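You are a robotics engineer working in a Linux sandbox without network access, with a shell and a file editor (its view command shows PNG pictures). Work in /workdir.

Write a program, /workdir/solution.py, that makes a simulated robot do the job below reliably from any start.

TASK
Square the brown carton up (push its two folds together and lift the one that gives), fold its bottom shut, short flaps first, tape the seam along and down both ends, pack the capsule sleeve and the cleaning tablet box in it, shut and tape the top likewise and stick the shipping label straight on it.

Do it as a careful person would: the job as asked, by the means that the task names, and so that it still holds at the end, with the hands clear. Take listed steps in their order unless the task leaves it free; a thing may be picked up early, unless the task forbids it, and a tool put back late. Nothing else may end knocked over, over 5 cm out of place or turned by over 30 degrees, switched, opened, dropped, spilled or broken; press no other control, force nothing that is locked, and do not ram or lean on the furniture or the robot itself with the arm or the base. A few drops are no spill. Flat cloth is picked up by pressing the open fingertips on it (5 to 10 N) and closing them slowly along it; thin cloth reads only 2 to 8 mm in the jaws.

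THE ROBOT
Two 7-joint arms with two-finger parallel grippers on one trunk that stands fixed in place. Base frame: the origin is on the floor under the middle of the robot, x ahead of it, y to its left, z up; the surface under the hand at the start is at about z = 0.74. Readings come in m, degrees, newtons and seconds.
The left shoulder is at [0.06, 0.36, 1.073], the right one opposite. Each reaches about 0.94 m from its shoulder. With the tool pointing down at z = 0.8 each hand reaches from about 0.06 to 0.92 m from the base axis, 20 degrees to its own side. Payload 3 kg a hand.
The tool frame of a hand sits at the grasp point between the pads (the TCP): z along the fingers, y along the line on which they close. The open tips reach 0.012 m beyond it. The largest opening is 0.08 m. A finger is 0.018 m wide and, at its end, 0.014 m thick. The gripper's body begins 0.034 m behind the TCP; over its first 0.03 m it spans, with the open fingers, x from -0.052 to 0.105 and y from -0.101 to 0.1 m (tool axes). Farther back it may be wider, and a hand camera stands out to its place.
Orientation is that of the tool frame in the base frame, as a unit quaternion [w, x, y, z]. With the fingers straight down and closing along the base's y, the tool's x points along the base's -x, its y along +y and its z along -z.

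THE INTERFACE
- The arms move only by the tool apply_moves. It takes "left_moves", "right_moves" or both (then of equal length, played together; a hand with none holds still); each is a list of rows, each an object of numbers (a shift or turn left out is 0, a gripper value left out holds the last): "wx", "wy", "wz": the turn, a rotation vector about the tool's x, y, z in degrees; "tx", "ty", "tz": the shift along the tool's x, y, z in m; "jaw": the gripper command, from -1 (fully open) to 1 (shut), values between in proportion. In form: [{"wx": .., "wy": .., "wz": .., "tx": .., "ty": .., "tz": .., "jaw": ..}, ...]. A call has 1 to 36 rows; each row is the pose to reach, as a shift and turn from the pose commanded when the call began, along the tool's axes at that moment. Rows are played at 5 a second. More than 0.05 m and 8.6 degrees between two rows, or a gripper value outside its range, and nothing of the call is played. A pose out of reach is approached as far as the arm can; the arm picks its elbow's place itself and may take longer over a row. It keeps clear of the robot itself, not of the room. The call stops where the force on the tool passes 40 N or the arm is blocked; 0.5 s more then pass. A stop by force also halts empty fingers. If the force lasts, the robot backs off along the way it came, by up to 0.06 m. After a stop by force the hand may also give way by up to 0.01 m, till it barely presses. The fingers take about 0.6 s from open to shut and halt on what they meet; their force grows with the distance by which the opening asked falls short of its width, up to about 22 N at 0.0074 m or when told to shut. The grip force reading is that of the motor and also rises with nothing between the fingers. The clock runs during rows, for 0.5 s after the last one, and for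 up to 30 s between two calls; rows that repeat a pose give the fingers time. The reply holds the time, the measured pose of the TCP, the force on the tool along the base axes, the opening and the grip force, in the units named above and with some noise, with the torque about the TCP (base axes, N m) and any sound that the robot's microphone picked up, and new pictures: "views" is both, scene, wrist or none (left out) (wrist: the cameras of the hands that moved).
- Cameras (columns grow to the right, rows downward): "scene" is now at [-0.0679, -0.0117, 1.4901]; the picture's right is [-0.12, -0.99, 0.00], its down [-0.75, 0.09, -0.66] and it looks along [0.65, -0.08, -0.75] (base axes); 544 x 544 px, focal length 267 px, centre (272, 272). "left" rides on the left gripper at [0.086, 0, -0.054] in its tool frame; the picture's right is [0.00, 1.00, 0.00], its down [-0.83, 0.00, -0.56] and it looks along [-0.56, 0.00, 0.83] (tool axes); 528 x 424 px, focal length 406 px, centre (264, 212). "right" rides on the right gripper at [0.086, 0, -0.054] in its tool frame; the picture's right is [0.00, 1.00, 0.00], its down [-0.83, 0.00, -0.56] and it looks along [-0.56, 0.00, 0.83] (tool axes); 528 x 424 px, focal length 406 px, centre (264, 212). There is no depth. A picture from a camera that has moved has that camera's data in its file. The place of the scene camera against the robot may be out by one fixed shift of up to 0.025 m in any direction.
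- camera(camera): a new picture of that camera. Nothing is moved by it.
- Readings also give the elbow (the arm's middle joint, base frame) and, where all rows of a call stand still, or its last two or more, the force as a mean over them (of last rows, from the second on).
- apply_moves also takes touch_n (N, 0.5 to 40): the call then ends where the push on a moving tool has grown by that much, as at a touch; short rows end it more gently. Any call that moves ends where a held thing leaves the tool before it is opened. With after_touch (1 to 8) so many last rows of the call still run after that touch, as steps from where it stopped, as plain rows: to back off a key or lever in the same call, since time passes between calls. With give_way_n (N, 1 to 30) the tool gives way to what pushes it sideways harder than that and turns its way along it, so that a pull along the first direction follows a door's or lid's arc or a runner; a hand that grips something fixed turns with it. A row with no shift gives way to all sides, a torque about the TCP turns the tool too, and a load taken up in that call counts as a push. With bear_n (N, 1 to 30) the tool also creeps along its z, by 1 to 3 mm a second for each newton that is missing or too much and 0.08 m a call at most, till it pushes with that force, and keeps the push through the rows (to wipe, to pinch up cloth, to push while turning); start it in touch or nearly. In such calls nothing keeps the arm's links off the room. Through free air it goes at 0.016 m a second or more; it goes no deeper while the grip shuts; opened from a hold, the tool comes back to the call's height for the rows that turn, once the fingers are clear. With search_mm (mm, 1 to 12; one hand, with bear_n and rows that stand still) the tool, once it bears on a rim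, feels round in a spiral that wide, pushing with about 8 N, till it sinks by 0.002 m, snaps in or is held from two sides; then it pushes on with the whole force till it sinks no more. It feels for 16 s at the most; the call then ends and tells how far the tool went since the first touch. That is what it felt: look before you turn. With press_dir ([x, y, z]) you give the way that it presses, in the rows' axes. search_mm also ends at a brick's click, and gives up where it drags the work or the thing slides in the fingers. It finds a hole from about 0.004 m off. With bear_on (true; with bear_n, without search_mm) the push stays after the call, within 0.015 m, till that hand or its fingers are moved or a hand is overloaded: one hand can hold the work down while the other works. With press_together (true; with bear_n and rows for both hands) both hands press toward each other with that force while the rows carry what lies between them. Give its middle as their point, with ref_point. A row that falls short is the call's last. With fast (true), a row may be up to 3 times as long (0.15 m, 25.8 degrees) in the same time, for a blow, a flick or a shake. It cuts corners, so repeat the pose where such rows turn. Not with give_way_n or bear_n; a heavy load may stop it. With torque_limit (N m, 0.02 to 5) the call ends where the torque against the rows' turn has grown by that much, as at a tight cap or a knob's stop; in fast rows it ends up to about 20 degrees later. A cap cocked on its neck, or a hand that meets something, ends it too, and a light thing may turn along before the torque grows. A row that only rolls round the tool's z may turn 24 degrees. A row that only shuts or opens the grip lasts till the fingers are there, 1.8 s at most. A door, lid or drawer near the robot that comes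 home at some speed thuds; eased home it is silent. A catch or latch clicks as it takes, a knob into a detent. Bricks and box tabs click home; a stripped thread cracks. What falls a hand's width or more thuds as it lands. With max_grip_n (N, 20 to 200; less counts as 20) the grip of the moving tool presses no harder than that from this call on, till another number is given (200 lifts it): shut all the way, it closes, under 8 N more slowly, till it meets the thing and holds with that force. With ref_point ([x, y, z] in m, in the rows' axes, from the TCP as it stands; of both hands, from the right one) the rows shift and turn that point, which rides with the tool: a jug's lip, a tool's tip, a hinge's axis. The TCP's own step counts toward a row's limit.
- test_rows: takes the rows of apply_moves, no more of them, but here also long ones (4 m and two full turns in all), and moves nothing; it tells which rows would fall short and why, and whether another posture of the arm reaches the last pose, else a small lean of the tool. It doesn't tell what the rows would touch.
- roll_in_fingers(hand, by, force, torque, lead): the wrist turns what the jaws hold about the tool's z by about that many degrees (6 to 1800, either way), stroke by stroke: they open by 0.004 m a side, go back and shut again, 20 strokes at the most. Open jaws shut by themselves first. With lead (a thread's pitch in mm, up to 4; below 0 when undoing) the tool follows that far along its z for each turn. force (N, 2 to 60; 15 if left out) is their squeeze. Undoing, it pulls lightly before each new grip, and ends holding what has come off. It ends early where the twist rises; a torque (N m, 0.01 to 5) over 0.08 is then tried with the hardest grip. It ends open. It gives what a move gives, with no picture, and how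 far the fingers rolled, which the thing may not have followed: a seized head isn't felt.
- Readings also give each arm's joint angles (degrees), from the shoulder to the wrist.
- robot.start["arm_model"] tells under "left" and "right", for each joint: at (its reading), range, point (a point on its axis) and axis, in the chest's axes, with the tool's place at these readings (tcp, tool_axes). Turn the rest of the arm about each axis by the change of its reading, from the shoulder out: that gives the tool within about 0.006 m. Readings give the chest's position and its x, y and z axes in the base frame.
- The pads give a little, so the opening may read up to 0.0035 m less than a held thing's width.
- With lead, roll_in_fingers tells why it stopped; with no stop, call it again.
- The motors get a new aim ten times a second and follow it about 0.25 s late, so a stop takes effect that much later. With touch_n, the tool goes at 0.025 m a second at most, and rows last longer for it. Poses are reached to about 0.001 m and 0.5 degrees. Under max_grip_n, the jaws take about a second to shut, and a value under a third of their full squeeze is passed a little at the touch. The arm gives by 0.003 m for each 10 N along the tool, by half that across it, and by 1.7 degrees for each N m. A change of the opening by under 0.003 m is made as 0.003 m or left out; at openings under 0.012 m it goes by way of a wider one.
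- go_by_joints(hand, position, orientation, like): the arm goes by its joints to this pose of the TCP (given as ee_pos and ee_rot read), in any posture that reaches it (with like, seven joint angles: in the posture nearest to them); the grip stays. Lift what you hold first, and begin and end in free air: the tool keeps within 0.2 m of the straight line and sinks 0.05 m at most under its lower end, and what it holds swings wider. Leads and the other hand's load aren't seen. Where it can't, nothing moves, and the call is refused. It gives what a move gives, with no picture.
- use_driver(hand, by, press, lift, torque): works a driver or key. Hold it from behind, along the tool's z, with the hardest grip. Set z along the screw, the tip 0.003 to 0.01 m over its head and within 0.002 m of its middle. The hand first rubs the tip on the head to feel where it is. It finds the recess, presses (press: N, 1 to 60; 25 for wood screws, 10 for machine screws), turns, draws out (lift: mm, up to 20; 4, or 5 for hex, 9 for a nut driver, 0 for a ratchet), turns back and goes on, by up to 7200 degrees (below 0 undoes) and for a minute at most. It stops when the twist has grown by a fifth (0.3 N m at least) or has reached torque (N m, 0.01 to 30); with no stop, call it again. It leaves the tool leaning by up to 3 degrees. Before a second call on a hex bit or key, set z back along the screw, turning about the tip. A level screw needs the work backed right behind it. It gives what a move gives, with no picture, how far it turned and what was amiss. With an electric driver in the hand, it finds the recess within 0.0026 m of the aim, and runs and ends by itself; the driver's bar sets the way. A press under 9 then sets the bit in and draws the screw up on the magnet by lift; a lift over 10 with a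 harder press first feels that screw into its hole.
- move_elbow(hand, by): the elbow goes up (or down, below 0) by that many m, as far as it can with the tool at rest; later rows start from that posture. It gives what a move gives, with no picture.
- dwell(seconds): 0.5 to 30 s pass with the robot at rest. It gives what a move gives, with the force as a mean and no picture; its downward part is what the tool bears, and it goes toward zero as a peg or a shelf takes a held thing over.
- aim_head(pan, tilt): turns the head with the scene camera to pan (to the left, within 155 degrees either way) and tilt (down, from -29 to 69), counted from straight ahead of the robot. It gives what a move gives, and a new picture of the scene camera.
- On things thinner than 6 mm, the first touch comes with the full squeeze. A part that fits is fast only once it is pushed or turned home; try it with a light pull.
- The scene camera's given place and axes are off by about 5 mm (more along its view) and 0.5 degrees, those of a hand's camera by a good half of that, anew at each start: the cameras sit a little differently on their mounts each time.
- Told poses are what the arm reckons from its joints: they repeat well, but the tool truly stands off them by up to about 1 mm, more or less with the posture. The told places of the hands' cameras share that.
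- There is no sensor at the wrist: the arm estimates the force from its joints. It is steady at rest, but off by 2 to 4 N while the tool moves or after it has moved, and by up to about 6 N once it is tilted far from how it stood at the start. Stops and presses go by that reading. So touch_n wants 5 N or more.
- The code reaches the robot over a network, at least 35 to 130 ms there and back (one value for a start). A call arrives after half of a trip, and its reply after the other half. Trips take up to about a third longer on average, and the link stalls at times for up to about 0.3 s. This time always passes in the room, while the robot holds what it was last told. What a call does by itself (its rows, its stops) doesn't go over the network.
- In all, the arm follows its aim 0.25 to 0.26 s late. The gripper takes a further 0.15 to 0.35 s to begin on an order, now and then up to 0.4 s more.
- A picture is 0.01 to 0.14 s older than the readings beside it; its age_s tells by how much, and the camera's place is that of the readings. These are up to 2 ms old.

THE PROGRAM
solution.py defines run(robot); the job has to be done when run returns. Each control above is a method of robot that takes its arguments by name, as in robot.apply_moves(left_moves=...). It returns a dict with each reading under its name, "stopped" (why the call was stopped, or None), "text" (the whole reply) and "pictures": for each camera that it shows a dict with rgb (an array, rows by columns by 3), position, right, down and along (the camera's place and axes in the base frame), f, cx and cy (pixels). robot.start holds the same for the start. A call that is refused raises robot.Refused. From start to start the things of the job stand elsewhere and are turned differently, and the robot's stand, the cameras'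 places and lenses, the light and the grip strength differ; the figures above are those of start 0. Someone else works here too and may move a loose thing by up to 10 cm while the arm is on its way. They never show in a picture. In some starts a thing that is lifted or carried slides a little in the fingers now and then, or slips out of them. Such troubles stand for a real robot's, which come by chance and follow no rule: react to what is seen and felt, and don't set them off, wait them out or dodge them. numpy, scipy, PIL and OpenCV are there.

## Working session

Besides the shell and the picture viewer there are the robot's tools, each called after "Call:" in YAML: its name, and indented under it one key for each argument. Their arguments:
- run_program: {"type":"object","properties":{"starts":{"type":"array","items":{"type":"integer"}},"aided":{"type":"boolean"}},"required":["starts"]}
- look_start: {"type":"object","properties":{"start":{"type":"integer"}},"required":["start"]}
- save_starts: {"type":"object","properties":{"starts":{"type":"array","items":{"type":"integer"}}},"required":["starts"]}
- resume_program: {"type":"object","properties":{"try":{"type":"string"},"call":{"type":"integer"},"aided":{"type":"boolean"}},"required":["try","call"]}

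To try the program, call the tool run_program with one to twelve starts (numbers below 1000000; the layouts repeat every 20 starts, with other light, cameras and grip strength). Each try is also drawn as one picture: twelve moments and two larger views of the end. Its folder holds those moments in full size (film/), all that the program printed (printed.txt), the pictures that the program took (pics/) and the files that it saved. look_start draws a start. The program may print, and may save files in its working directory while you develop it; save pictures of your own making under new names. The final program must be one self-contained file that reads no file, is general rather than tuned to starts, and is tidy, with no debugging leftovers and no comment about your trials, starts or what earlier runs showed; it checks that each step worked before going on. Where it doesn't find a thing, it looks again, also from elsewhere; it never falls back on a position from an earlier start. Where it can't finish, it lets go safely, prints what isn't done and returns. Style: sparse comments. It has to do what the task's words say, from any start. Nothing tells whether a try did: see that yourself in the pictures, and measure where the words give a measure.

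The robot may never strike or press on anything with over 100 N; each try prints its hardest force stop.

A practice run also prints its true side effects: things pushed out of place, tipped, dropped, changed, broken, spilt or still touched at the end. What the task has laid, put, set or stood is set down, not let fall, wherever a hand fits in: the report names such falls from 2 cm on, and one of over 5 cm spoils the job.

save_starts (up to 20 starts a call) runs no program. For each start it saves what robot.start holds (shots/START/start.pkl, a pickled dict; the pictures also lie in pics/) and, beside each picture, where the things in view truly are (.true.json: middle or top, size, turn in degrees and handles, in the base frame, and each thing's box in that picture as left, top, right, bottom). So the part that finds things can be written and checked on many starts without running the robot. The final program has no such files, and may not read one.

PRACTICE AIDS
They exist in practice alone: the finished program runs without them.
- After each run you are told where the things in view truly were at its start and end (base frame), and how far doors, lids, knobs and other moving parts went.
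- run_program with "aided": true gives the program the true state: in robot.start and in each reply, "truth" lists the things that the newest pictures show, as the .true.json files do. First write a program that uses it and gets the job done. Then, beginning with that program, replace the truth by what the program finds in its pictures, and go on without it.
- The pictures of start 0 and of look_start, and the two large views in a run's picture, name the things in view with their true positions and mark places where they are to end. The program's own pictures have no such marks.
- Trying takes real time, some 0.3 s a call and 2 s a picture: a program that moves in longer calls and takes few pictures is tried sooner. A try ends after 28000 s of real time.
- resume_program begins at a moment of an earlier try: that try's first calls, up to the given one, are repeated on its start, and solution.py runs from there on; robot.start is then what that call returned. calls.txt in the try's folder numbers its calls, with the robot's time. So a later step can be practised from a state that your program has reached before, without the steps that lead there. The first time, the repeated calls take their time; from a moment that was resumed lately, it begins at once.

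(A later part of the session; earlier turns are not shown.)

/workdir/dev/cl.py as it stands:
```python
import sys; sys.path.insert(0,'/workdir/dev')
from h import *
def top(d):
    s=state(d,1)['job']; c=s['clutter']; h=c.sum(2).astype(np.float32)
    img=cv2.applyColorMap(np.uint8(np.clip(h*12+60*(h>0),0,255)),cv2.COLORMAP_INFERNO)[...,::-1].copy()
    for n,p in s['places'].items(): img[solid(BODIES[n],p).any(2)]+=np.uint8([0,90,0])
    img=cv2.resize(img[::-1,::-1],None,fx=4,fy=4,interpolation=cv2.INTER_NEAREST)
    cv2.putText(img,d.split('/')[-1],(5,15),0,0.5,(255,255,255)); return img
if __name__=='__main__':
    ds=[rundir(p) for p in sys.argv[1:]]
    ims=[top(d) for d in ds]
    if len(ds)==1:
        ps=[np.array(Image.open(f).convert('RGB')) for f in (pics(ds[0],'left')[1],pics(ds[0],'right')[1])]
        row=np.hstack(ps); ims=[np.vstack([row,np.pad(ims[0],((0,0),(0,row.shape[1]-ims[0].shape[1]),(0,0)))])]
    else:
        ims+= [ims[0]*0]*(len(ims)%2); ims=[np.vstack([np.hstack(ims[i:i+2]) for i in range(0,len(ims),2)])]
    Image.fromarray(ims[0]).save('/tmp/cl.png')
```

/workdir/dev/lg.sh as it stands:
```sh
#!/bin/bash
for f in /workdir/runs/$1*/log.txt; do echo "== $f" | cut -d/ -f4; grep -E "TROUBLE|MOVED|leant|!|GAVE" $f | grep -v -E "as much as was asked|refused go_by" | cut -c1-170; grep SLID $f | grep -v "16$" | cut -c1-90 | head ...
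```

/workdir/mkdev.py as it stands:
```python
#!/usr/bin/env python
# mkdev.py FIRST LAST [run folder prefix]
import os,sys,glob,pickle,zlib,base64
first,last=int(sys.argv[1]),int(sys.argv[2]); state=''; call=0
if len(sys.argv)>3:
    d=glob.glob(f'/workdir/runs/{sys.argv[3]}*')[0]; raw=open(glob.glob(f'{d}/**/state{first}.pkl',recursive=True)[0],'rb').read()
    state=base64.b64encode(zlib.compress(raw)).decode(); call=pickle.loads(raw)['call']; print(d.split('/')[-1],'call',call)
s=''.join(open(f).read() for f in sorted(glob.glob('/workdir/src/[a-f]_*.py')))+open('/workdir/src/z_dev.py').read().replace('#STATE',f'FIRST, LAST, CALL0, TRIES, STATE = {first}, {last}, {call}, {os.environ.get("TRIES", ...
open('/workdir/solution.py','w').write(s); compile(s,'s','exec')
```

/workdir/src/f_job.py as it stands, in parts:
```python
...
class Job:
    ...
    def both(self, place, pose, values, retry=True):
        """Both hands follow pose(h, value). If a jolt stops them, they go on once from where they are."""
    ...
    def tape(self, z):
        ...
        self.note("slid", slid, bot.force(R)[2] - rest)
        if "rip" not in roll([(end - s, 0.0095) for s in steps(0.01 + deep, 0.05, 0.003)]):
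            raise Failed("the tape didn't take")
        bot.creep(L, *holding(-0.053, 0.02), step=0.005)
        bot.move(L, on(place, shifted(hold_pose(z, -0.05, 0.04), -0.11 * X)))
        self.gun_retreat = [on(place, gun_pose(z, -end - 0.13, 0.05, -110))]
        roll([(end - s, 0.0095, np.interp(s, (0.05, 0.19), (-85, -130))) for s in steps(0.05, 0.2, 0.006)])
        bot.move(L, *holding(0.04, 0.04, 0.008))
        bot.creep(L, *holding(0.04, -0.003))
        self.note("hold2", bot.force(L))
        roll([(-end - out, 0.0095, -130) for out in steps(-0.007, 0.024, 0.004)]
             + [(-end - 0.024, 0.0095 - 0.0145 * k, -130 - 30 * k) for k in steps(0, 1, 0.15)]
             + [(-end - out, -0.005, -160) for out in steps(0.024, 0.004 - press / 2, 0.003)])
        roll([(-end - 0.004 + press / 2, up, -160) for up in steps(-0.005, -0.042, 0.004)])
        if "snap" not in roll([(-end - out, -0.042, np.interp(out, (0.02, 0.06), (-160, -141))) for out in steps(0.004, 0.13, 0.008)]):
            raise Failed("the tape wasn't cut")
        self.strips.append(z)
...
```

Call:
resume_program:
  try: "114_start413"
  call: 268
  aided: true

```text
start 413: the program ran to its end; ended at 856 s after 61 calls; force stops 0; side effects: capsule sleeve was let fall 2 cm into its place; cleaning tablet box was let fall 3 cm into its place; picture: runs/122_start413/film.png
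truly, at the start (base frame, m): capsule sleeve middle [0.613, -0.055, 0.76], turned -119.0 degrees; brown carton inside top [0.347, -0.037, 0.813], turned -100.0 degrees; cleaning tablet box middle [0.622, -0.233, 0.757], turned -96.0 degrees; shipping label middle [0.516, 0.185, 0.815], turned -80.0 degrees; long dark post middle [0.565, 0.355, 0.832], turned -90.0 degrees; label feeder middle [0.542, 0.19, 0.777], turned -80.0 degrees; long dark post middle [0.565, 0.405, 0.832], turned -90.0 degrees; short pale post middle [0.565, 0.455, 0.818], turned -90.0 degrees; red tape gun middle [0.429, -0.45, 0.769], turned 16.0 degrees; brass thumb nut middle [0.485, 0.36, 0.75], turned -90.0 degrees; post rack middle [0.565, 0.43, 0.758], turned -90.0 degrees; brown carton back top flap middle [0.451, -0.198, 0.751], turned to 0.0 degrees (shut 90.0, open 0.0); brass thumb nut middle [0.485, 0.415, 0.75], turned -90.0 degrees; short pale post middle [0.565, 0.505, 0.818], turned -90.0 degrees; brown carton left top flap middle [0.478, -0.03, 0.748], turned to 0.0 degrees (shut 90.0, open 0.0); leaflet middle [0.802, -0.075, 0.873], turned -85.0 degrees
truly, at the end (base frame, m): brown carton middle [0.519, -0.132, 0.792], turned -91.0 degrees; shipping label middle [0.516, 0.185, 0.815], turned -80.0 degrees; brown carton left top flap middle [0.448, -0.065, 0.839], turned to 90.0 degrees (shut 90.0, open 0.0); brown carton right top flap middle [0.447, -0.197, 0.839], turned to 90.0 degrees (shut 90.0, open 0.0); brown carton left wall middle [0.448, -0.029, 0.792], turned to 89.8 degrees (shut 90.0, open 0.0); brown carton right wall middle [0.446, -0.233, 0.792], turned to 89.8 degrees (shut 90.0, open 0.0); brown carton front top flap middle [0.484, -0.131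, 0.843], turned to 90.3 degrees (shut 90.0, open 0.0); brown carton back top flap middle [0.411, -0.131, 0.843], turned to 90.3 degrees (shut 90.0, open 0.0); brown carton right bottom flap middle [0.447, -0.197, 0.745], turned to 89.7 degrees (shut 90.0, open 0.0); red tape gun middle [0.435, -0.449, 0.769], turned 16.0 degrees; brown carton back wall middle [0.376, -0.13, 0.792], turned to 90.2 degrees (shut 90.0, open 0.0); label feeder middle [0.542, 0.19, 0.777], turned -80.0 degrees; long dark post middle [0.565, 0.355, 0.832], turned -90.0 degrees; brass thumb nut middle [0.485, 0.36, 0.75], turned -90.0 degrees; leaflet middle [0.802, -0.075, 0.873], turned -85.0 degrees; long dark post middle [0.565, 0.405, 0.832], turned -90.0 degrees
truly, parts that move: brown carton back top flap turns from 90 (shut) to 0 (open) degrees: 0 at the start, 0 to 90.3 on the way, 90.3 at the end; brown carton left top flap turns from 90 (shut) to 0 (open) degrees: 0 at the start, 0 to 90 on the way, 90 at the end; brown carton front top flap turns from 90 (shut) to 0 (open) degrees: 42.6 at the start, 42.6 to 90.3 on the way, 90.3 at the end; brown carton right top flap turns from 90 (shut) to 0 (open) degrees: 86.1 at the start, 86.1 to 90 on the way, 90 at the end; brown carton back wall turns from 90 (shut) to 0 (open) degrees: 90.1 at the start, 90.1 to 90.2 on the way, 90.2 at the end; brown carton left wall turns from 90 (shut) to 0 (open) degrees: 89.9 at the start, 89.8 to 89.9 on the way, 89.8 at the end; brown carton right wall turns from 90 (shut) to 0 (open) degrees: 89.9 at the start, 89.8 to 89.9 on the way, 89.8 at the end; brown carton front bottom flap turns from 90 (shut) to 0 (open) degrees: 90.1 at the start, 90.1 to 90.1 on the way, 90.1 at the end
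14 tape the top t0 c268
  tap 0.346 -0.492 [16.3] m0.83 err -1 -0 0.3 
  confirm car [-2 1 0] 0.8203
  hold [ 82 36 -23 116 43  5 -20] [-1 -1 10] 0.1000
  confirm tap [2 0 0] 0.7788
  confirm tap [0.  0.  0.375] 0.7611
inhand {'gun': array([-37.,  18.,  11.])} {'name': 'red tape gun', 'centre': [0.522, -0.449, 1.009], 'size': [0.307, 0.125, 0.058], 'yaw': 16.0, 'tilt': 1, 'foot_top_z': [0.977, 1.04], 'handles': [[0.438, -0.492, 1.01]]} 0.0221
  gun [ 15 54 29 69 23 119 50] 21.1000
  roll [-4 6 -6] heard: rip
  roll [-4 1 -7] heard: rip
  roll [-5 3 -4] 
  slid -0.0017 9.7000
  roll [-4 5 8] heard: rip, rip
  roll [-5 4 -1] heard: rip, rip, rip, rip
  hold2 [-1 0 6]
  SLID 312 gun [-37.  18.  11.] [-39.  14.  10.] 89.0 91
  roll [-4 -4 -5] heard: rip
  roll [-4 -2 -6] heard: rip, snap, rip
  roll [-5 2 -6] heard: snap
  car 0.448 -0.131 [-0.2 90.  90. ] m0.96 err 1 -0 0.1 bt90 bw90 lt90 lw90
  tails [0.415 0.225]
END 15
```

```bash
cd /workdir && sed -i 's/holding(0.04, -0.003)/holding(0.04, -0.005)/' src/f_job.py && ./mkdev.py 0 16
```

```text
(no output)
```

Call:
run_program:
  starts: [508,512,516,517,518,504]
  aided: true

```text
start 508: the program ran to its end; ended at 557 s after 257 calls; force stops 0; side effects: none; picture: runs/123_start508/film.png
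truly, at the start (base frame, m): capsule sleeve middle [0.59, 0.075, 0.76], turned 122.0 degrees; brown carton inside top [0.362, 0.035, 0.813], turned -99.0 degrees; cleaning tablet box middle [0.684, -0.083, 0.757], turned 78.0 degrees; shipping label middle [0.585, 0.302, 0.815], turned -95.0 degrees; label feeder middle [0.611, 0.3, 0.777], turned -95.0 degrees; long dark post middle [0.615, 0.505, 0.832], turned -90.0 degrees; brown carton back top flap middle [0.47, -0.123, 0.751], turned to 0.0 degrees (shut 90.0, open 0.0); long dark post middle [0.615, 0.555, 0.832], turned -90.0 degrees; red tape gun middle [0.546, -0.328, 0.769], turned 4.0 degrees; brown carton back wall middle [0.385, -0.11, 0.751], turned to 178.0 degrees (shut 90.0, open 0.0); brown carton left top flap middle [0.492, 0.046, 0.748], turned to 0.0 degrees (shut 90.0, open 0.0); brown carton left wall middle [0.411, 0.058, 0.748], turned to 2.0 degrees (shut 90.0, open 0.0); brown carton front top flap middle [0.491, 0.016, 0.742], turned to 0.0 degrees (shut 90.0, open 0.0); short pale post middle [0.615, 0.605, 0.818], turned -90.0 degrees; brown carton left bottom flap middle [0.329, 0.071, 0.748], turned to 0.0 degrees (shut 90.0, open 0.0); brown carton back bottom flap middle [0.3, -0.097, 0.751], turned to 0.0 degrees (shut 90.0, open 0.0)
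truly, at the end (base frame, m): brown carton middle [0.348, -0.039, 0.861], turned -96.0 degrees; capsule sleeve middle [0.381, 0.42, 0.76], turned 120.0 degrees; brown carton inside top [0.419, -0.047, 0.906], turned -96.0 degrees; cleaning tablet box middle [0.621, -0.121, 0.757], turned 150.0 degrees; shipping label middle [0.585, 0.302, 0.815], turned -95.0 degrees; folded orange t-shirt middle [0.521, -0.535, 0.791], turned -90.0 degrees; folded orange t-shirt middle [0.522, -0.54, 0.771], turned -89.0 degrees; folded orange t-shirt middle [0.52, -0.533, 0.75], turned -91.0 degrees; long dark post middle [0.615, 0.505, 0.832], turned -90.0 degrees; label feeder middle [0.611, 0.3, 0.777], turned -95.0 degrees; brass thumb nut middle [0.535, 0.51, 0.75], turned -90.0 degrees; brown carton right bottom flap middle [0.413, -0.116, 0.908], turned to 91.2 degrees (shut 90.0, open 0.0); brown carton left bottom flap middle [0.424, 0.016, 0.908], turned to 90.4 degrees (shut 90.0, open 0.0); long dark post middle [0.615, 0.555, 0.832], turned -90.0 degrees; red tape gun middle [0.375, -0.187, 0.769], turned -17.0 degrees; brass thumb nut middle [0.535, 0.565, 0.75], turned -90.0 degrees
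truly, parts that move: brown carton back top flap turns from 90 (shut) to 0 (open) degrees: 0 at the start, 0 to 1.2 on the way, 0.7 at the end; brown carton back wall turns from 90 (shut) to 0 (open) degrees: 178 at the start, 47.7 to 178 on the way, 92.8 at the end; brown carton left top flap turns from 90 (shut) to 0 (open) degrees: 0 at the start, 0 to 0 on the way, -0 at the end; brown carton left wall turns from 90 (shut) to 0 (open) degrees: 2 at the start, 2 to 132.3 on the way, 87.2 at the end; brown carton front top flap turns from 90 (shut) to 0 (open) degrees: 0 at the start, 0 to 1.1 on the way, 1.1 at the end; brown carton left bottom flap turns from 90 (shut) to 0 (open) degrees: 0 at the start, 0 to 149 on the way, 90.4 at the end; brown carton back bottom flap turns from 90 (shut) to 0 (open) degrees: 0 at the start, 0 to 90.3 on the way, 53.1 at the end; brown carton front bottom flap turns from 90 (shut) to 0 (open) degrees: 0 at the start, 0 to 90.3 on the way, 53.2 at the end
  ! 142 heard: thud
  ! 142 stopped in row 8 (right hand): the held thing left the tool; the commanded pose is now the measured 
  SLID 142 gun [-37.  17.  13.] [ -7.  59. 332.] -22.0 175
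Trouble in the step 'tape the bottom': the arm was stopped: stopped in row 8 (right hand): the held thing left the tool; the commanded pose is now the measured one
  TROUBLE c142 ['tape', 'move', 'move_all', 'play', 'take']
  tap 0.472 -0.191 [15.6] m0.00 err 182 -48 32.6 
Trouble in the step 'tape the bottom': the tape gun wasn't found
  TROUBLE c184 ['tape', 'locate', 'search']
  tap 0.472 -0.189 [15.4] m0.00 err 182 -46 32.4 
Trouble in the step 'tape the bottom': the tape gun wasn't found
  TROUBLE c207 ['tape', 'locate', 'search']
  tap 0.472 -0.189 [15.] m0.00 err 182 -46 32.0 
Trouble in the step 'tape the bottom': the tape gun wasn't found
  TROUBLE c230 ['tape', 'locate', 'search']
  tap 0.470 -0.189 [14.7] m0.00 err 180 -46 31.7 
Trouble in the step 'tape the bottom': the tape gun wasn't found
  TROUBLE c255 ['tape', 'locate', 'search']
GAVE UP 6

start 512: the program ran to its end; ended at 909 s after 351 calls; force stops 0; side effects: capsule sleeve was let fall 2 cm into its place; cleaning tablet box was let fall 3 cm into its place; picture: runs/123_start512/film.png
truly, at the start (base frame, m): capsule sleeve middle [0.693, -0.049, 0.76], turned -76.0 degrees; brown carton inside top [0.447, 0.013, 0.813], turned -80.0 degrees; cleaning tablet box middle [0.695, -0.269, 0.757], turned 94.0 degrees; shipping label middle [0.661, 0.229, 0.815], turned -123.0 degrees; label feeder middle [0.683, 0.214, 0.777], turned -123.0 degrees; long dark post middle [0.665, 0.405, 0.832], turned -90.0 degrees; brown carton left top flap middle [0.567, 0.064, 0.748], turned to 0.0 degrees (shut 90.0, open 0.0); brown carton left wall middle [0.485, 0.05, 0.748], turned to 2.0 degrees (shut 90.0, open 0.0); brown carton front top flap middle [0.576, 0.035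, 0.742], turned to 0.0 degrees (shut 90.0, open 0.0); long dark post middle [0.665, 0.455, 0.832], turned -90.0 degrees; brass thumb nut middle [0.585, 0.41, 0.75], turned -90.0 degrees; brown carton back wall middle [0.515, -0.118, 0.751], turned to 178.0 degrees (shut 90.0, open 0.0); brown carton back top flap middle [0.6, -0.103, 0.751], turned to 0.0 degrees (shut 90.0, open 0.0); brown carton left bottom flap middle [0.404, 0.036, 0.748], turned to 0.0 degrees (shut 90.0, open 0.0); brown carton back bottom flap middle [0.43, -0.132, 0.751], turned to 0.0 degrees (shut 90.0, open 0.0); red tape gun middle [0.616, -0.435, 0.769], turned -1.0 degrees
truly, at the end (base frame, m): brown carton middle [0.504, -0.083, 0.792], turned -89.0 degrees; shipping label middle [0.462, -0.092, 0.845], turned -178.0 degrees; pale shelf middle [0.47, 0.52, 0.745], turned -90.0 degrees; long dark post middle [0.665, 0.405, 0.832], turned -90.0 degrees; folded orange t-shirt middle [0.572, -0.635, 0.791], turned -90.0 degrees; long dark post middle [0.665, 0.455, 0.832], turned -90.0 degrees; brown carton right top flap middle [0.434, -0.151, 0.839], turned to 90.0 degrees (shut 90.0, open 0.0); brown carton right wall middle [0.434, -0.187, 0.792], turned to 89.8 degrees (shut 90.0, open 0.0); folded orange t-shirt middle [0.572, -0.64, 0.771], turned -89.0 degrees; red tape gun middle [0.621, -0.433, 0.769], turned -1.0 degrees; folded orange t-shirt middle [0.571, -0.633, 0.75], turned -91.0 degrees; short pale post middle [0.665, 0.555, 0.818], turned -90.0 degrees; brown carton back top flap middle [0.396, -0.086, 0.843], turned to 90.3 degrees (shut 90.0, open 0.0); post rack middle [0.665, 0.48, 0.758], turned -90.0 degrees; brown carton left wall middle [0.429, 0.017,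 0.792], turned to 89.8 degrees (shut 90.0, open 0.0); small carafe middle [0.495, 0.665, 0.774], turned -90.0 degrees
truly, parts that move: brown carton left top flap turns from 90 (shut) to 0 (open) degrees: 0 at the start, 0 to 135.9 on the way, 90 at the end; brown carton left wall turns from 90 (shut) to 0 (open) degrees: 2 at the start, 2 to 132 on the way, 89.8 at the end; brown carton front top flap turns from 90 (shut) to 0 (open) degrees: 0 at the start, -111 to 90.3 on the way, 90.3 at the end; brown carton back wall turns from 90 (shut) to 0 (open) degrees: 178 at the start, 48 to 178 on the way, 90.2 at the end; brown carton back top flap turns from 90 (shut) to 0 (open) degrees: 0 at the start, -111.7 to 90.3 on the way, 90.3 at the end; brown carton left bottom flap turns from 90 (shut) to 0 (open) degrees: 0 at the start, 0 to 151.5 on the way, 89.7 at the end; brown carton back bottom flap turns from 90 (shut) to 0 (open) degrees: 0 at the start, 0 to 90.4 on the way, 90 at the end; brown carton front bottom flap turns from 90 (shut) to 0 (open) degrees: 0 at the start, 0 to 90.4 on the way, 90 at the end
END 16

start 516: the program ran to its end; ended at 1005 s after 394 calls; force stops 0; side effects: capsule sleeve was let fall 2 cm into its place; cleaning tablet box was let fall 2 cm into its place; picture: runs/123_start516/film.png
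truly, at the start (base frame, m): brown carton middle [0.503, 0.011, 0.742], turned -110.0 degrees; capsule sleeve middle [0.713, 0.102, 0.76], turned 95.0 degrees; brown carton inside top [0.461, 0.026, 0.813], turned -110.0 degrees; cleaning tablet box middle [0.661, -0.162, 0.757], turned -107.0 degrees; shipping label middle [0.593, 0.273, 0.815], turned -94.0 degrees; label feeder middle [0.619, 0.272, 0.777], turned -94.0 degrees; brown carton left bottom flap middle [0.435, 0.067, 0.748], turned to 0.0 degrees (shut 90.0, open 0.0); brown carton left wall middle [0.513, 0.039, 0.748], turned to 2.0 degrees (shut 90.0, open 0.0); brown carton front bottom flap middle [0.421, 0.04, 0.742], turned to 0.0 degrees (shut 90.0, open 0.0); long dark post middle [0.665, 0.455, 0.832], turned -90.0 degrees; brown carton back top flap middle [0.536, -0.15, 0.751], turned to 0.0 degrees (shut 90.0, open 0.0); brown carton left top flap middle [0.59, 0.011, 0.748], turned to 0.0 degrees (shut 90.0, open 0.0); leaflet middle [0.907, -0.125, 0.873], turned -93.0 degrees; red tape gun middle [0.551, -0.324, 0.769], turned -9.0 degrees; brass thumb nut middle [0.585, 0.46, 0.75], turned -90.0 degrees; brown carton front top flap middle [0.584, -0.019, 0.742], turned to 0.0 degrees (shut 90.0, open 0.0)
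truly, at the end (base frame, m): brown carton middle [0.491, -0.059, 0.792], turned -98.0 degrees; shipping label middle [0.449, -0.053, 0.845], turned -8.0 degrees; folded orange t-shirt middle [0.571, -0.585, 0.791], turned -90.0 degrees; folded orange t-shirt middle [0.572, -0.59, 0.771], turned -89.0 degrees; long dark post middle [0.665, 0.455, 0.832], turned -90.0 degrees; red tape gun middle [0.556, -0.323, 0.769], turned -9.0 degrees; label feeder middle [0.619, 0.272, 0.777], turned -94.0 degrees; folded orange t-shirt middle [0.57, -0.583, 0.75], turned -91.0 degrees; pale shelf middle [0.47, 0.57, 0.745], turned -90.0 degrees; brown carton right wall middle [0.406, -0.15, 0.792], turned to 89.8 degrees (shut 90.0, open 0.0); brown carton right top flap middle [0.411, -0.115, 0.839], turned to 90.0 degrees (shut 90.0, open 0.0); brown carton left top flap middle [0.429, 0.017, 0.839], turned to 90.0 degrees (shut 90.0, open 0.0); brown carton left wall middle [0.434, 0.052, 0.792], turned to 89.8 degrees (shut 90.0, open 0.0); short pale post middle [0.665, 0.555, 0.818], turned -90.0 degrees
truly, parts that move: brown carton left bottom flap turns from 90 (shut) to 0 (open) degrees: 0 at the start, 0 to 151 on the way, 89.7 at the end; brown carton left wall turns from 90 (shut) to 0 (open) degrees: 2 at the start, 2 to 131.9 on the way, 89.8 at the end; brown carton front bottom flap turns from 90 (shut) to 0 (open) degrees: 0 at the start, 0 to 90.4 on the way, 90 at the end; brown carton back top flap turns from 90 (shut) to 0 (open) degrees: 0 at the start, -112.1 to 90.3 on the way, 90.3 at the end; brown carton left top flap turns from 90 (shut) to 0 (open) degrees: 0 at the start, 0 to 135.6 on the way, 90 at the end; brown carton front top flap turns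 from 90 (shut) to 0 (open) degrees: 0 at the start, -111.2 to 90.3 on the way, 90.3 at the end; brown carton back wall turns from 90 (shut) to 0 (open) degrees: 178 at the start, 48.1 to 178 on the way, 90.2 at the end; brown carton back bottom flap turns from 90 (shut) to 0 (open) degrees: 0 at the start, 0 to 90.4 on the way, 90.1 at the end
  ! 274 stopped in row 5 (right hand): the held thing left the tool; the commanded pose is now the measured 
Trouble in the step 'tape the top': the arm was stopped: stopped in row 5 (right hand): the held thing left the tool; the commanded pose is now the measured one
  TROUBLE c274 ['tape', 'take_gun', 'move', 'move_all', 'play', 'take']
  MOVED cap calls 291 292 t772 [ 0.444 -0.03   0.767] [ 0.443 -0.053  0.767] tcp 0.14>0.14
  MOVED tab calls 291 292 t772 [ 0.394 -0.013  0.765] [ 0.396 -0.029  0.765] tcp 0.12>0.12
  tap 0.559 -0.350 [6.3] m0.23 err 108 -11 22.3 
END 16

start 517: the program ran to its end; ended at 935 s after 368 calls; force stops 0; side effects: cleaning tablet box was let fall 3 cm into its place; picture: runs/123_start517/film.png
truly, at the start (base frame, m): capsule sleeve middle [0.513, 0.145, 0.76], turned -5.0 degrees; brown carton inside top [0.38, -0.058, 0.813], turned -89.0 degrees; cleaning tablet box middle [0.626, -0.129, 0.757], turned -57.0 degrees; shipping label middle [0.696, 0.254, 0.815], turned -62.0 degrees; brown carton back wall middle [0.428, -0.197, 0.751], turned to 178.0 degrees (shut 90.0, open 0.0); brown carton back top flap middle [0.514, -0.195, 0.751], turned to 0.0 degrees (shut 90.0, open 0.0); brown carton back bottom flap middle [0.341, -0.199, 0.751], turned to 0.0 degrees (shut 90.0, open 0.0); long dark post middle [0.615, 0.455, 0.832], turned -90.0 degrees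; brown carton front top flap middle [0.511, -0.055, 0.742], turned to 0.0 degrees (shut 90.0, open 0.0); red tape gun middle [0.583, -0.387, 0.769], turned -3.0 degrees; brown carton left wall middle [0.424, -0.027, 0.748], turned to 2.0 degrees (shut 90.0, open 0.0); brown carton left top flap middle [0.506, -0.025, 0.748], turned to 0.0 degrees (shut 90.0, open 0.0); long dark post middle [0.615, 0.505, 0.832], turned -90.0 degrees; brown carton front bottom flap middle [0.338, -0.059, 0.742], turned to 0.0 degrees (shut 90.0, open 0.0); brown carton left bottom flap middle [0.341, -0.029, 0.748], turned to 0.0 degrees (shut 90.0, open 0.0); label feeder middle [0.719, 0.266, 0.777], turned -62.0 degrees
truly, at the end (base frame, m): brown carton middle [0.506, -0.098, 0.792], turned -89.0 degrees; shipping label middle [0.462, -0.104, 0.845], turned -178.0 degrees; folded orange t-shirt middle [0.521, -0.586, 0.791], turned -90.0 degrees; long dark post middle [0.615, 0.455, 0.832], turned -90.0 degrees; folded orange t-shirt middle [0.522, -0.59, 0.771], turned -89.0 degrees; long dark post middle [0.615, 0.505, 0.832], turned -90.0 degrees; brass thumb nut middle [0.535, 0.46, 0.75], turned -90.0 degrees; folded orange t-shirt middle [0.52, -0.584, 0.75], turned -91.0 degrees; brown carton right top flap middle [0.435, -0.166, 0.839], turned to 90.0 degrees (shut 90.0, open 0.0); brown carton right wall middle [0.435, -0.201, 0.792], turned to 89.8 degrees (shut 90.0, open 0.0); red tape gun middle [0.583, -0.389, 0.769], turned -3.0 degrees; brass thumb nut middle [0.535, 0.515, 0.75], turned -90.0 degrees; pale shelf middle [0.42, 0.57, 0.745], turned -90.0 degrees; short pale post middle [0.615, 0.555, 0.818], turned -90.0 degrees; brown carton back top flap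 middle [0.398, -0.1, 0.843], turned to 90.3 degrees (shut 90.0, open 0.0); post rack middle [0.615, 0.53, 0.758], turned -90.0 degrees
truly, parts that move: brown carton back wall turns from 90 (shut) to 0 (open) degrees: 178 at the start, 47.6 to 178 on the way, 90.2 at the end; brown carton back top flap turns from 90 (shut) to 0 (open) degrees: 0 at the start, -111.6 to 90.4 on the way, 90.3 at the end; brown carton back bottom flap turns from 90 (shut) to 0 (open) degrees: 0 at the start, 0 to 90.4 on the way, 90 at the end; brown carton front top flap turns from 90 (shut) to 0 (open) degrees: 0 at the start, -111.6 to 90.3 on the way, 90.3 at the end; brown carton left wall turns from 90 (shut) to 0 (open) degrees: 2 at the start, 2 to 132.4 on the way, 89.8 at the end; brown carton left top flap turns from 90 (shut) to 0 (open) degrees: 0 at the start, 0 to 135.5 on the way, 90 at the end; brown carton front bottom flap turns from 90 (shut) to 0 (open) degrees: 0 at the start, 0 to 90.4 on the way, 90 at the end; brown carton left bottom flap turns from 90 (shut) to 0 (open) degrees: 0 at the start, 0 to 148.8 on the way, 89.7 at the end
END 16

start 518: the program ran to its end; ended at 929 s after 359 calls; force stops 0; side effects: capsule sleeve was let fall 2 cm into its place; cleaning tablet box was let fall 2 cm into its place; picture: runs/123_start518/film.png
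truly, at the start (base frame, m): capsule sleeve middle [0.475, 0.128, 0.76], turned 164.0 degrees; brown carton inside top [0.435, -0.134, 0.813], turned -84.0 degrees; cleaning tablet box middle [0.711, -0.261, 0.757], turned 133.0 degrees; shipping label middle [0.664, 0.19, 0.815], turned -90.0 degrees; brown carton back wall middle [0.495, -0.268, 0.751], turned to 178.0 degrees (shut 90.0, open 0.0); brown carton back bottom flap middle [0.409, -0.277, 0.751], turned to 0.0 degrees (shut 90.0, open 0.0); brown carton back top flap middle [0.581, -0.259, 0.751], turned to 0.0 degrees (shut 90.0, open 0.0); brown carton left wall middle [0.477, -0.099, 0.748], turned to 2.0 degrees (shut 90.0, open 0.0); long dark post middle [0.665, 0.355, 0.832], turned -90.0 degrees; brown carton front bottom flap middle [0.394, -0.138, 0.742], turned to 0.0 degrees (shut 90.0, open 0.0); brown carton front top flap middle [0.566, -0.119, 0.742], turned to 0.0 degrees (shut 90.0, open 0.0); brown carton left bottom flap middle [0.395, -0.108, 0.748], turned to 0.0 degrees (shut 90.0, open 0.0); brown carton left top flap middle [0.558, -0.09, 0.748], turned to 0.0 degrees (shut 90.0, open 0.0); label feeder middle [0.69, 0.19, 0.777], turned -90.0 degrees; long dark post middle [0.665, 0.405, 0.832], turned -90.0 degrees; brass thumb nut middle [0.585, 0.36, 0.75], turned -90.0 degrees
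truly, at the end (base frame, m): brown carton middle [0.542, -0.166, 0.792], turned -90.0 degrees; shipping label middle [0.5, -0.163, 0.845], turned 1.0 degrees; brown carton right top flap middle [0.471, -0.233, 0.839], turned to 90.0 degrees (shut 90.0, open 0.0); brown carton right wall middle [0.471, -0.268, 0.792], turned to 89.8 degrees (shut 90.0, open 0.0); pale shelf middle [0.47, 0.47, 0.745], turned -90.0 degrees; long dark post middle [0.665, 0.355, 0.832], turned -90.0 degrees; long dark post middle [0.665, 0.405, 0.832], turned -90.0 degrees; brown carton back top flap middle [0.434, -0.167, 0.843], turned to 90.2 degrees (shut 90.0, open 0.0); red tape gun middle [0.607, -0.479, 0.769], turned -1.0 degrees; brown carton front top flap middle [0.507, -0.166, 0.843], turned to 90.3 degrees (shut 90.0, open 0.0); short pale post middle [0.665, 0.455, 0.818], turned -90.0 degrees; folded orange t-shirt middle [0.572, -0.685, 0.791], turned -90.0 degrees; brown carton back wall middle [0.399, -0.167, 0.792], turned to 90.2 degrees (shut 90.0, open 0.0); small carafe middle [0.495, 0.615, 0.774], turned -90.0 degrees; folded orange t-shirt middle [0.572, -0.69, 0.771], turned -89.0 degrees; post rack middle [0.665, 0.43, 0.758], turned -90.0 degrees
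truly, parts that move: brown carton back wall turns from 90 (shut) to 0 (open) degrees: 178 at the start, 47.7 to 178 on the way, 90.2 at the end; brown carton back bottom flap turns from 90 (shut) to 0 (open) degrees: 0 at the start, 0 to 90.4 on the way, 90 at the end; brown carton back top flap turns from 90 (shut) to 0 (open) degrees: 0 at the start, -111.2 to 90.2 on the way, 90.2 at the end; brown carton left wall turns from 90 (shut) to 0 (open) degrees: 2 at the start, 2 to 132.3 on the way, 89.8 at the end; brown carton front bottom flap turns from 90 (shut) to 0 (open) degrees: 0 at the start, 0 to 90.3 on the way, 90 at the end; brown carton front top flap turns from 90 (shut) to 0 (open) degrees: 0 at the start, -111.3 to 90.3 on the way, 90.3 at the end; brown carton left bottom flap turns from 90 (shut) to 0 (open) degrees: 0 at the start, 0 to 151.1 on the way, 89.7 at the end; brown carton left top flap turns from 90 (shut) to 0 (open) degrees: 0 at the start, -0.4 to 135.9 on the way, 90 at the end
END 16

start 504: the program ran to its end; ended at 1027 s after 409 calls; force stops 0; side effects: cleaning tablet box was let fall 3 cm into its place; picture: runs/123_start504/film.png
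truly, at the start (base frame, m): capsule sleeve middle [0.433, 0.242, 0.76], turned 18.0 degrees; brown carton inside top [0.365, -0.022, 0.813], turned -75.0 degrees; cleaning tablet box middle [0.658, -0.224, 0.757], turned -37.0 degrees; shipping label middle [0.601, 0.17, 0.815], turned -115.0 degrees; long dark post middle [0.615, 0.455, 0.832], turned -90.0 degrees; long dark post middle [0.615, 0.505, 0.832], turned -90.0 degrees; label feeder middle [0.625, 0.159, 0.777], turned -115.0 degrees; red tape gun middle [0.566, -0.374, 0.769], turned -3.0 degrees; brass thumb nut middle [0.535, 0.46, 0.75], turned -90.0 degrees; short pale post middle [0.615, 0.555, 0.818], turned -90.0 degrees; brass thumb nut middle [0.535, 0.515, 0.75], turned -90.0 degrees; brown carton back top flap middle [0.528, -0.123, 0.751], turned to 0.0 degrees (shut 90.0, open 0.0); post rack middle [0.615, 0.53, 0.758], turned -90.0 degrees; short pale post middle [0.615, 0.605, 0.818], turned -90.0 degrees; brown carton back wall middle [0.445, -0.145, 0.751], turned to 178.0 degrees (shut 90.0, open 0.0); leaflet middle [0.85, -0.055, 0.873], turned -84.0 degrees
truly, at the end (base frame, m): brown carton middle [0.49, -0.087, 0.792], turned -83.0 degrees; shipping label middle [0.447, -0.09, 0.845], turned 7.0 degrees; folded orange t-shirt middle [0.521, -0.585, 0.791], turned -90.0 degrees; long dark post middle [0.615, 0.455, 0.832], turned -90.0 degrees; folded orange t-shirt middle [0.522, -0.59, 0.771], turned -89.0 degrees; long dark post middle [0.615, 0.505, 0.832], turned -90.0 degrees; folded orange t-shirt middle [0.52, -0.583, 0.75], turned -91.0 degrees; red tape gun middle [0.571, -0.376, 0.769], turned -3.0 degrees; brown carton right top flap middle [0.427, -0.161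, 0.839], turned to 90.0 degrees (shut 90.0, open 0.0); brown carton right wall middle [0.431, -0.196, 0.792], turned to 89.8 degrees (shut 90.0, open 0.0); pale shelf middle [0.42, 0.57, 0.745], turned -90.0 degrees; short pale post middle [0.615, 0.555, 0.818], turned -90.0 degrees; brown carton back top flap middle [0.383, -0.1, 0.843], turned to 90.3 degrees (shut 90.0, open 0.0); post rack middle [0.615, 0.53, 0.758], turned -90.0 degrees; short pale post middle [0.615, 0.605, 0.818], turned -90.0 degrees; label feeder middle [0.625, 0.159, 0.777], turned -115.0 degrees
truly, parts that move: brown carton back top flap turns from 90 (shut) to 0 (open) degrees: 0 at the start, -112.1 to 90.3 on the way, 90.3 at the end; brown carton back wall turns from 90 (shut) to 0 (open) degrees: 178 at the start, 47.8 to 178 on the way, 90.2 at the end; brown carton back bottom flap turns from 90 (shut) to 0 (open) degrees: 0 at the start, 0 to 90.4 on the way, 90 at the end; brown carton left wall turns from 90 (shut) to 0 (open) degrees: 2 at the start, 2 to 132.2 on the way, 89.8 at the end; brown carton left top flap turns from 90 (shut) to 0 (open) degrees: 0 at the start, 0 to 135.6 on the way, 90 at the end; brown carton left bottom flap turns from 90 (shut) to 0 (open) degrees: 0 at the start, 0 to 151.9 on the way, 89.7 at the end; brown carton front top flap turns from 90 (shut) to 0 (open) degrees: 0 at the start, -111.2 to 90.3 on the way, 90.3 at the end; brown carton right top flap turns from 90 (shut) to 0 (open) degrees: -0 at the start, -1 to 135.6 on the way, 90 at the end
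END 16
```

```bash
cd /workdir; ls runs/123_start508/pics | tr '\n' ' ' | cut -c1-1500; echo; sed -n '/^6 tape/,/c184/p' runs/123_start508/log.txt | cut -c1-190; dev/lg.sh 123 | cut -c1-150 | grep -v "^Trouble"; grep -h hold2 runs/123*/log.txt | tr '\n' ' '
```

```text
000_left.json 000_left.png 000_right.json 000_right.png 000_scene.json 000_scene.png 005_left.json 005_left.png 006_right.json 006_right.png 008_left.json 008_left.png 009_right.json 009_right.png 013_right.json 013_right.png 016_right.json 016_right.png 030_left.json 030_left.png 036_left.json 036_left.png 048_left.json 048_left.png 053_left.json 053_left.png 060_left.json 060_left.png 062_left.json 062_left.png 069_left.json 069_left.png 075_left.json 075_left.png 104_left.json 104_left.png 108_left.json 108_left.png 117_left.json 117_left.png 123_left.json 123_left.png 135_left.json 135_left.png 142_left.json 142_left.png 153_left.json 153_left.png 159_right.json 159_right.png 164_left.json 164_left.png 171_right.json 171_right.png 176_scene.json 176_scene.png 187_left.json 187_left.png 192_left.json 192_left.png 200_left.json 200_left.png 203_right.json 203_right.png 206_left.json 206_left.png 209_right.json 209_right.png 215_left.json 215_left.png 220_right.json 220_right.png 221_scene.json 221_scene.png 226_left.json 226_left.png 229_right.json 229_right.png 232_left.json 232_left.png 236_right.json 236_right.png 241_left.json 241_left.png 244_right.json 244_right.png 245_scene.json 245_scene.png 250_left.json 250_left.png 253_right.json 253_right.png 256_left.json 256_left.png 259_right.json 259_right.png 265_left.json 265_left.png 268_right.json 268_right.png 269_scene.json 269_scene.png 274_left.json 274_left.png 277_right.json 277_right.png 280_left.json 280_left.pn

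6 tape the bottom t329 c122
  J 124 l 45 -11 1 132 17 65 35 > -2 -42 2 158 2 64 -2 low 1.04 lamp 0.12
  tap 0.452 -0.351 [4.5] m0.86 err -2 1 0.5 
  J 130 l -2 -42 2 158 2 64 -2 > 56 -32 -26 160 -9 24 -15 low 1.04 lamp 0.17
  confirm car [0 5 1] 0.6984
  hold [ 63 13 -8 138 16  1 -14] [-1 -1 11] 0.1000
  confirm tap [2 0 0] 0.7876
  ! 142 heard: thud
  ! 142 stopped in row 8 (right hand): the held thing left the tool; the commanded pose is now the measured 
  SLID 142 gun [-37.  17.  13.] [ -7.  59. 332.] -22.0 175
  TROUBLE c142 ['tape', 'move', 'move_all', 'play', 'take']
[(array([ 0.421, -0.099,  0.931]), [62.8, 12.4, -8.5, 138.0, 16.2, 1.3, -13.3]), (array([ 0.516, -0.257,  1.065]), [-8.0, 3.3, 17.6, 113.3, 7.0, 90.2, 15.6])]
  J 148 l 69 -1 -17 138 -1 15 0 > -2 -42 2 158 2 63 -2 low 1.01 lamp 0.14
  J 152 l -2 -42 2 158 2 63 -1 > 35 -24 -2 144 14 69 24 low 1.04 lamp 0.14
  car 0.423 -0.035 [-4.3 90.  90. ] m0.87 err 1 0 -1.0 bb53 bt1 bw93 lb90 lw87
  confirm car [-2 -7 1] 0.8393
  car 0.420 -0.050 [-7.2 85.  50. ] m0.90 err 2 0 -0.8 bb53 bw93 lb90 lw87
  tap 0.472 -0.191 [15.6] m0.00 err 182 -48 32.6 
  J 177 l 16 -43 -16 158 -12 64 10 > 2 -22 -2 141 6 75 -6 low 1.04 lamp 0.07
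  J 182 r -18 -38 0 156 0 63 -18 > 14 -9 -7 128 8 74 1 low 1.04 lamp 0.95
  TROUBLE c184 ['tape', 'locate', 'search']
123_start504
  SLID 255 cap [44. -0. 42.] [52. -0. 31.] 95.0 17
  SLID 348 gun [-37.  18.  12.] [-40.  14.  12.] 97.0 90
tails [0.491 0.314] tails [0.52 0.247] | label 0.446 -0.088 [96.9] m0.95 err -1 2 -0.1 | lamp 0.02
123_start508
  ! 142 heard: thud
  ! 142 stopped in row 8 (right hand): the held thing left the tool; the commanded pose is now the measured 
  TROUBLE c142 ['tape', 'move', 'move_all', 'play', 'take']
  TROUBLE c184 ['tape', 'locate', 'search']
  TROUBLE c207 ['tape', 'locate', 'search']
  TROUBLE c230 ['tape', 'locate', 'search']
  TROUBLE c255 ['tape', 'locate', 'search']
GAVE UP 6
  SLID 142 gun [-37.  17.  13.] [ -7.  59. 332.] -22.0 175
| label | lamp 0.06
123_start512
  SLID 19 tab [-0. -0. 14.] [-0. -3. 18.] 90.0 0
  SLID 280 gun [-36.  17.  11.] [-35.  21.  11.] 91.0 90
  SLID 281 gun [-35.  21.  11.] [-39.  17.  11.] -93.0 90
tails [0.506 0.303] tails [0.509 0.274] | label 0.463 -0.092 [92.1] m0.93 err 1 -0 0.1 | lamp 0.04
123_start516
  ! 274 stopped in row 5 (right hand): the held thing left the tool; the commanded pose is now the measured 
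  TROUBLE c274 ['tape', 'take_gun', 'move', 'move_all', 'play', 'take']
  MOVED cap calls 291 292 t772 [ 0.444 -0.03   0.767] [ 0.443 -0.053  0.767] tcp 0.14>0.14
  MOVED tab calls 291 292 t772 [ 0.394 -0.013  0.765] [ 0.396 -0.029  0.765] tcp 0.12>0.12
  SLID 202 cap [44. -0. 41.] [52.  0. 31.] 83.0 17
tails [0.426 0.394] tails [0.368 0.295] | label 0.450 -0.052 [82.4] m0.88 err 1 1 0.4 | lamp 0.06
123_start517
  SLID 220 cap [45.  0. 42.] [52. -1. 32.] -91.0 17
tails [0.434 0.356] tails [0.422 0.29 ] | label 0.462 -0.103 [91.5] m0.93 err -0 1 -0.5 | lamp 0.04
123_start518
  SLID 145 gun [-37.  18.  12.] [-40.  14.  12.] 87.0 91
  SLID 150 gun [-40.  14.  12.] [-40.  18.  13.] -1.0 0
  SLID 211 cap [45.  0. 42.] [52. -0. 32.] 94.0 17
tails [0.525 0.266] tails [0.445 0.236] | label 0.501 -0.161 [91.2] m0.92 err 1 2 0.2 | lamp 0.00
  hold2 [ 0 2 15]   hold2 [ 0 1 10]   hold2 [-2 5 13]   hold2 [-1 3 10]   hold2 [ 1 -1 16]   hold2 [ 0 3 12]   hold2 [-3 1 16]   hold2 [-1 2 10]   hold2 [-1 3 8]   hold2 [-5 2 8] 
```

View /workdir/runs/123_start508/film.png

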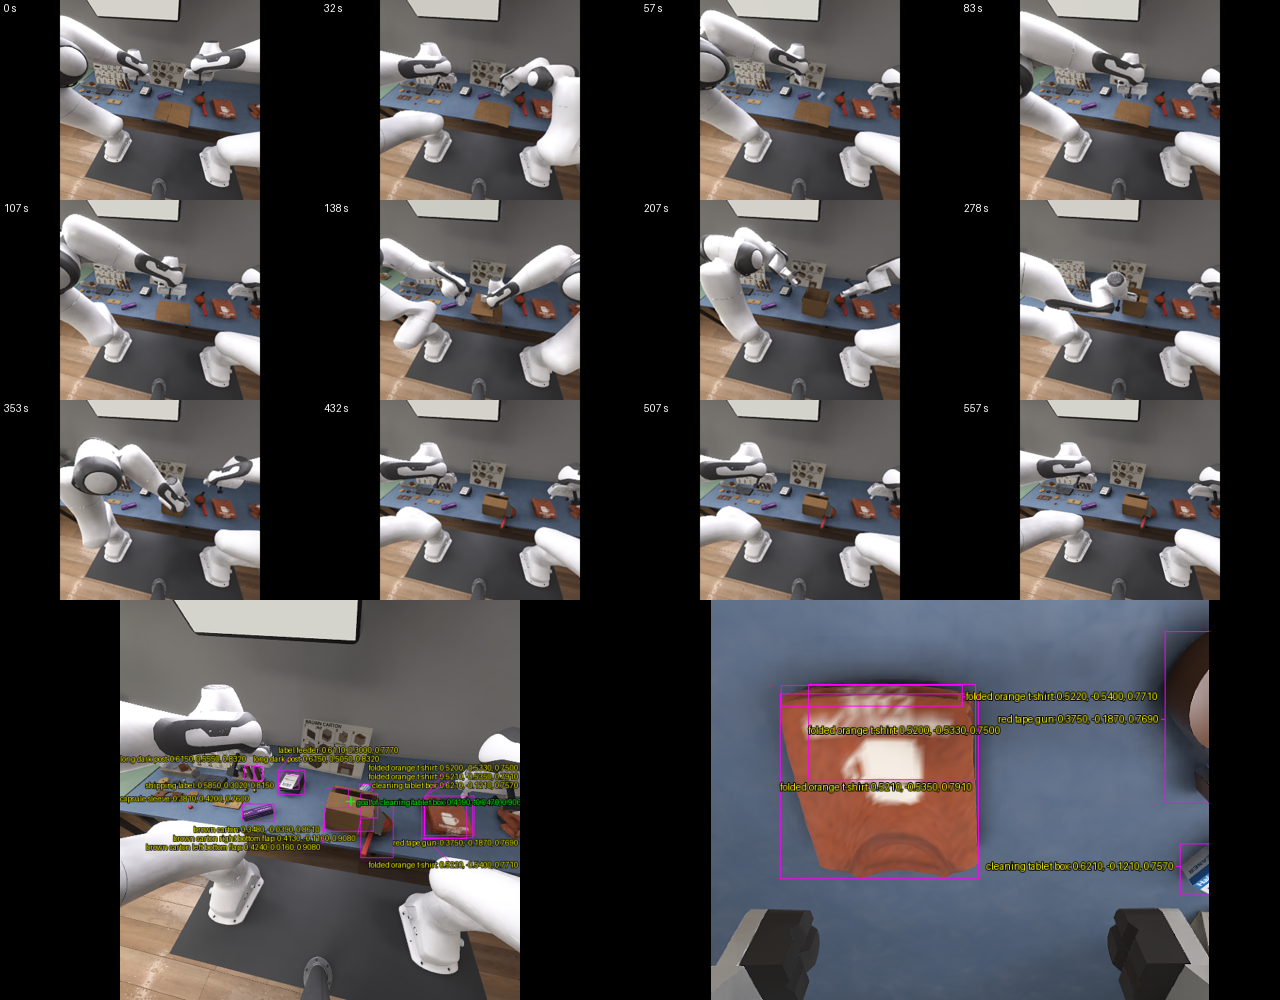

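```bash
cd /workdir && ls && cat mkfinal.py && wc -l src/*.py && cat dev/lg.sh
```

```text
__pycache__
b.sh
dev
log.txt
mk.sh
mkdev.py
mkfinal.py
pics
runs
shots
solution.py
src
src_ctx10a
src_ctx11a
src_ctx12a
src_ctx13a
src_ctx9a
start0
x.sh
#!/usr/bin/env python
import glob,re
s=''.join(open(f).read() for f in sorted(glob.glob('/workdir/src/[a-g]_*.py')))
s=s.replace('    def note(self, *a):\n        pass\n\n','')
s=re.sub(r'^ *self\.note\(.*\n','',s,flags=re.M)
assert 'note' not in s
open('/workdir/solution.py','w').write(s.rstrip()+'\n'); compile(s,'s','exec'); print(len(s.splitlines()),'lines')
   94 src/a_base.py
  212 src/b_motion.py
  263 src/c_vision.py
  161 src/d_poses.py
  242 src/e_plan.py
  511 src/f_job.py
    9 src/g_run.py
  166 src/z_dev.py
 1658 total
#!/bin/bash
for f in /workdir/runs/$1*/log.txt; do echo "== $f" | cut -d/ -f4; grep -E "TROUBLE|MOVED|leant|!|GAVE" $f | grep -v -E "as much as was asked|refused go_by" | cut -c1-170; grep SLID $f | grep -v "16$" | cut -c1-90 | head -8; echo $(grep -E "tails" $f) "| label" $(grep "lab " $f | tail -1 | cut -c7-) "| lamp" $(grep -E "^  J" $f | awk '{print $NF}' | sort -n | head -1); done
```

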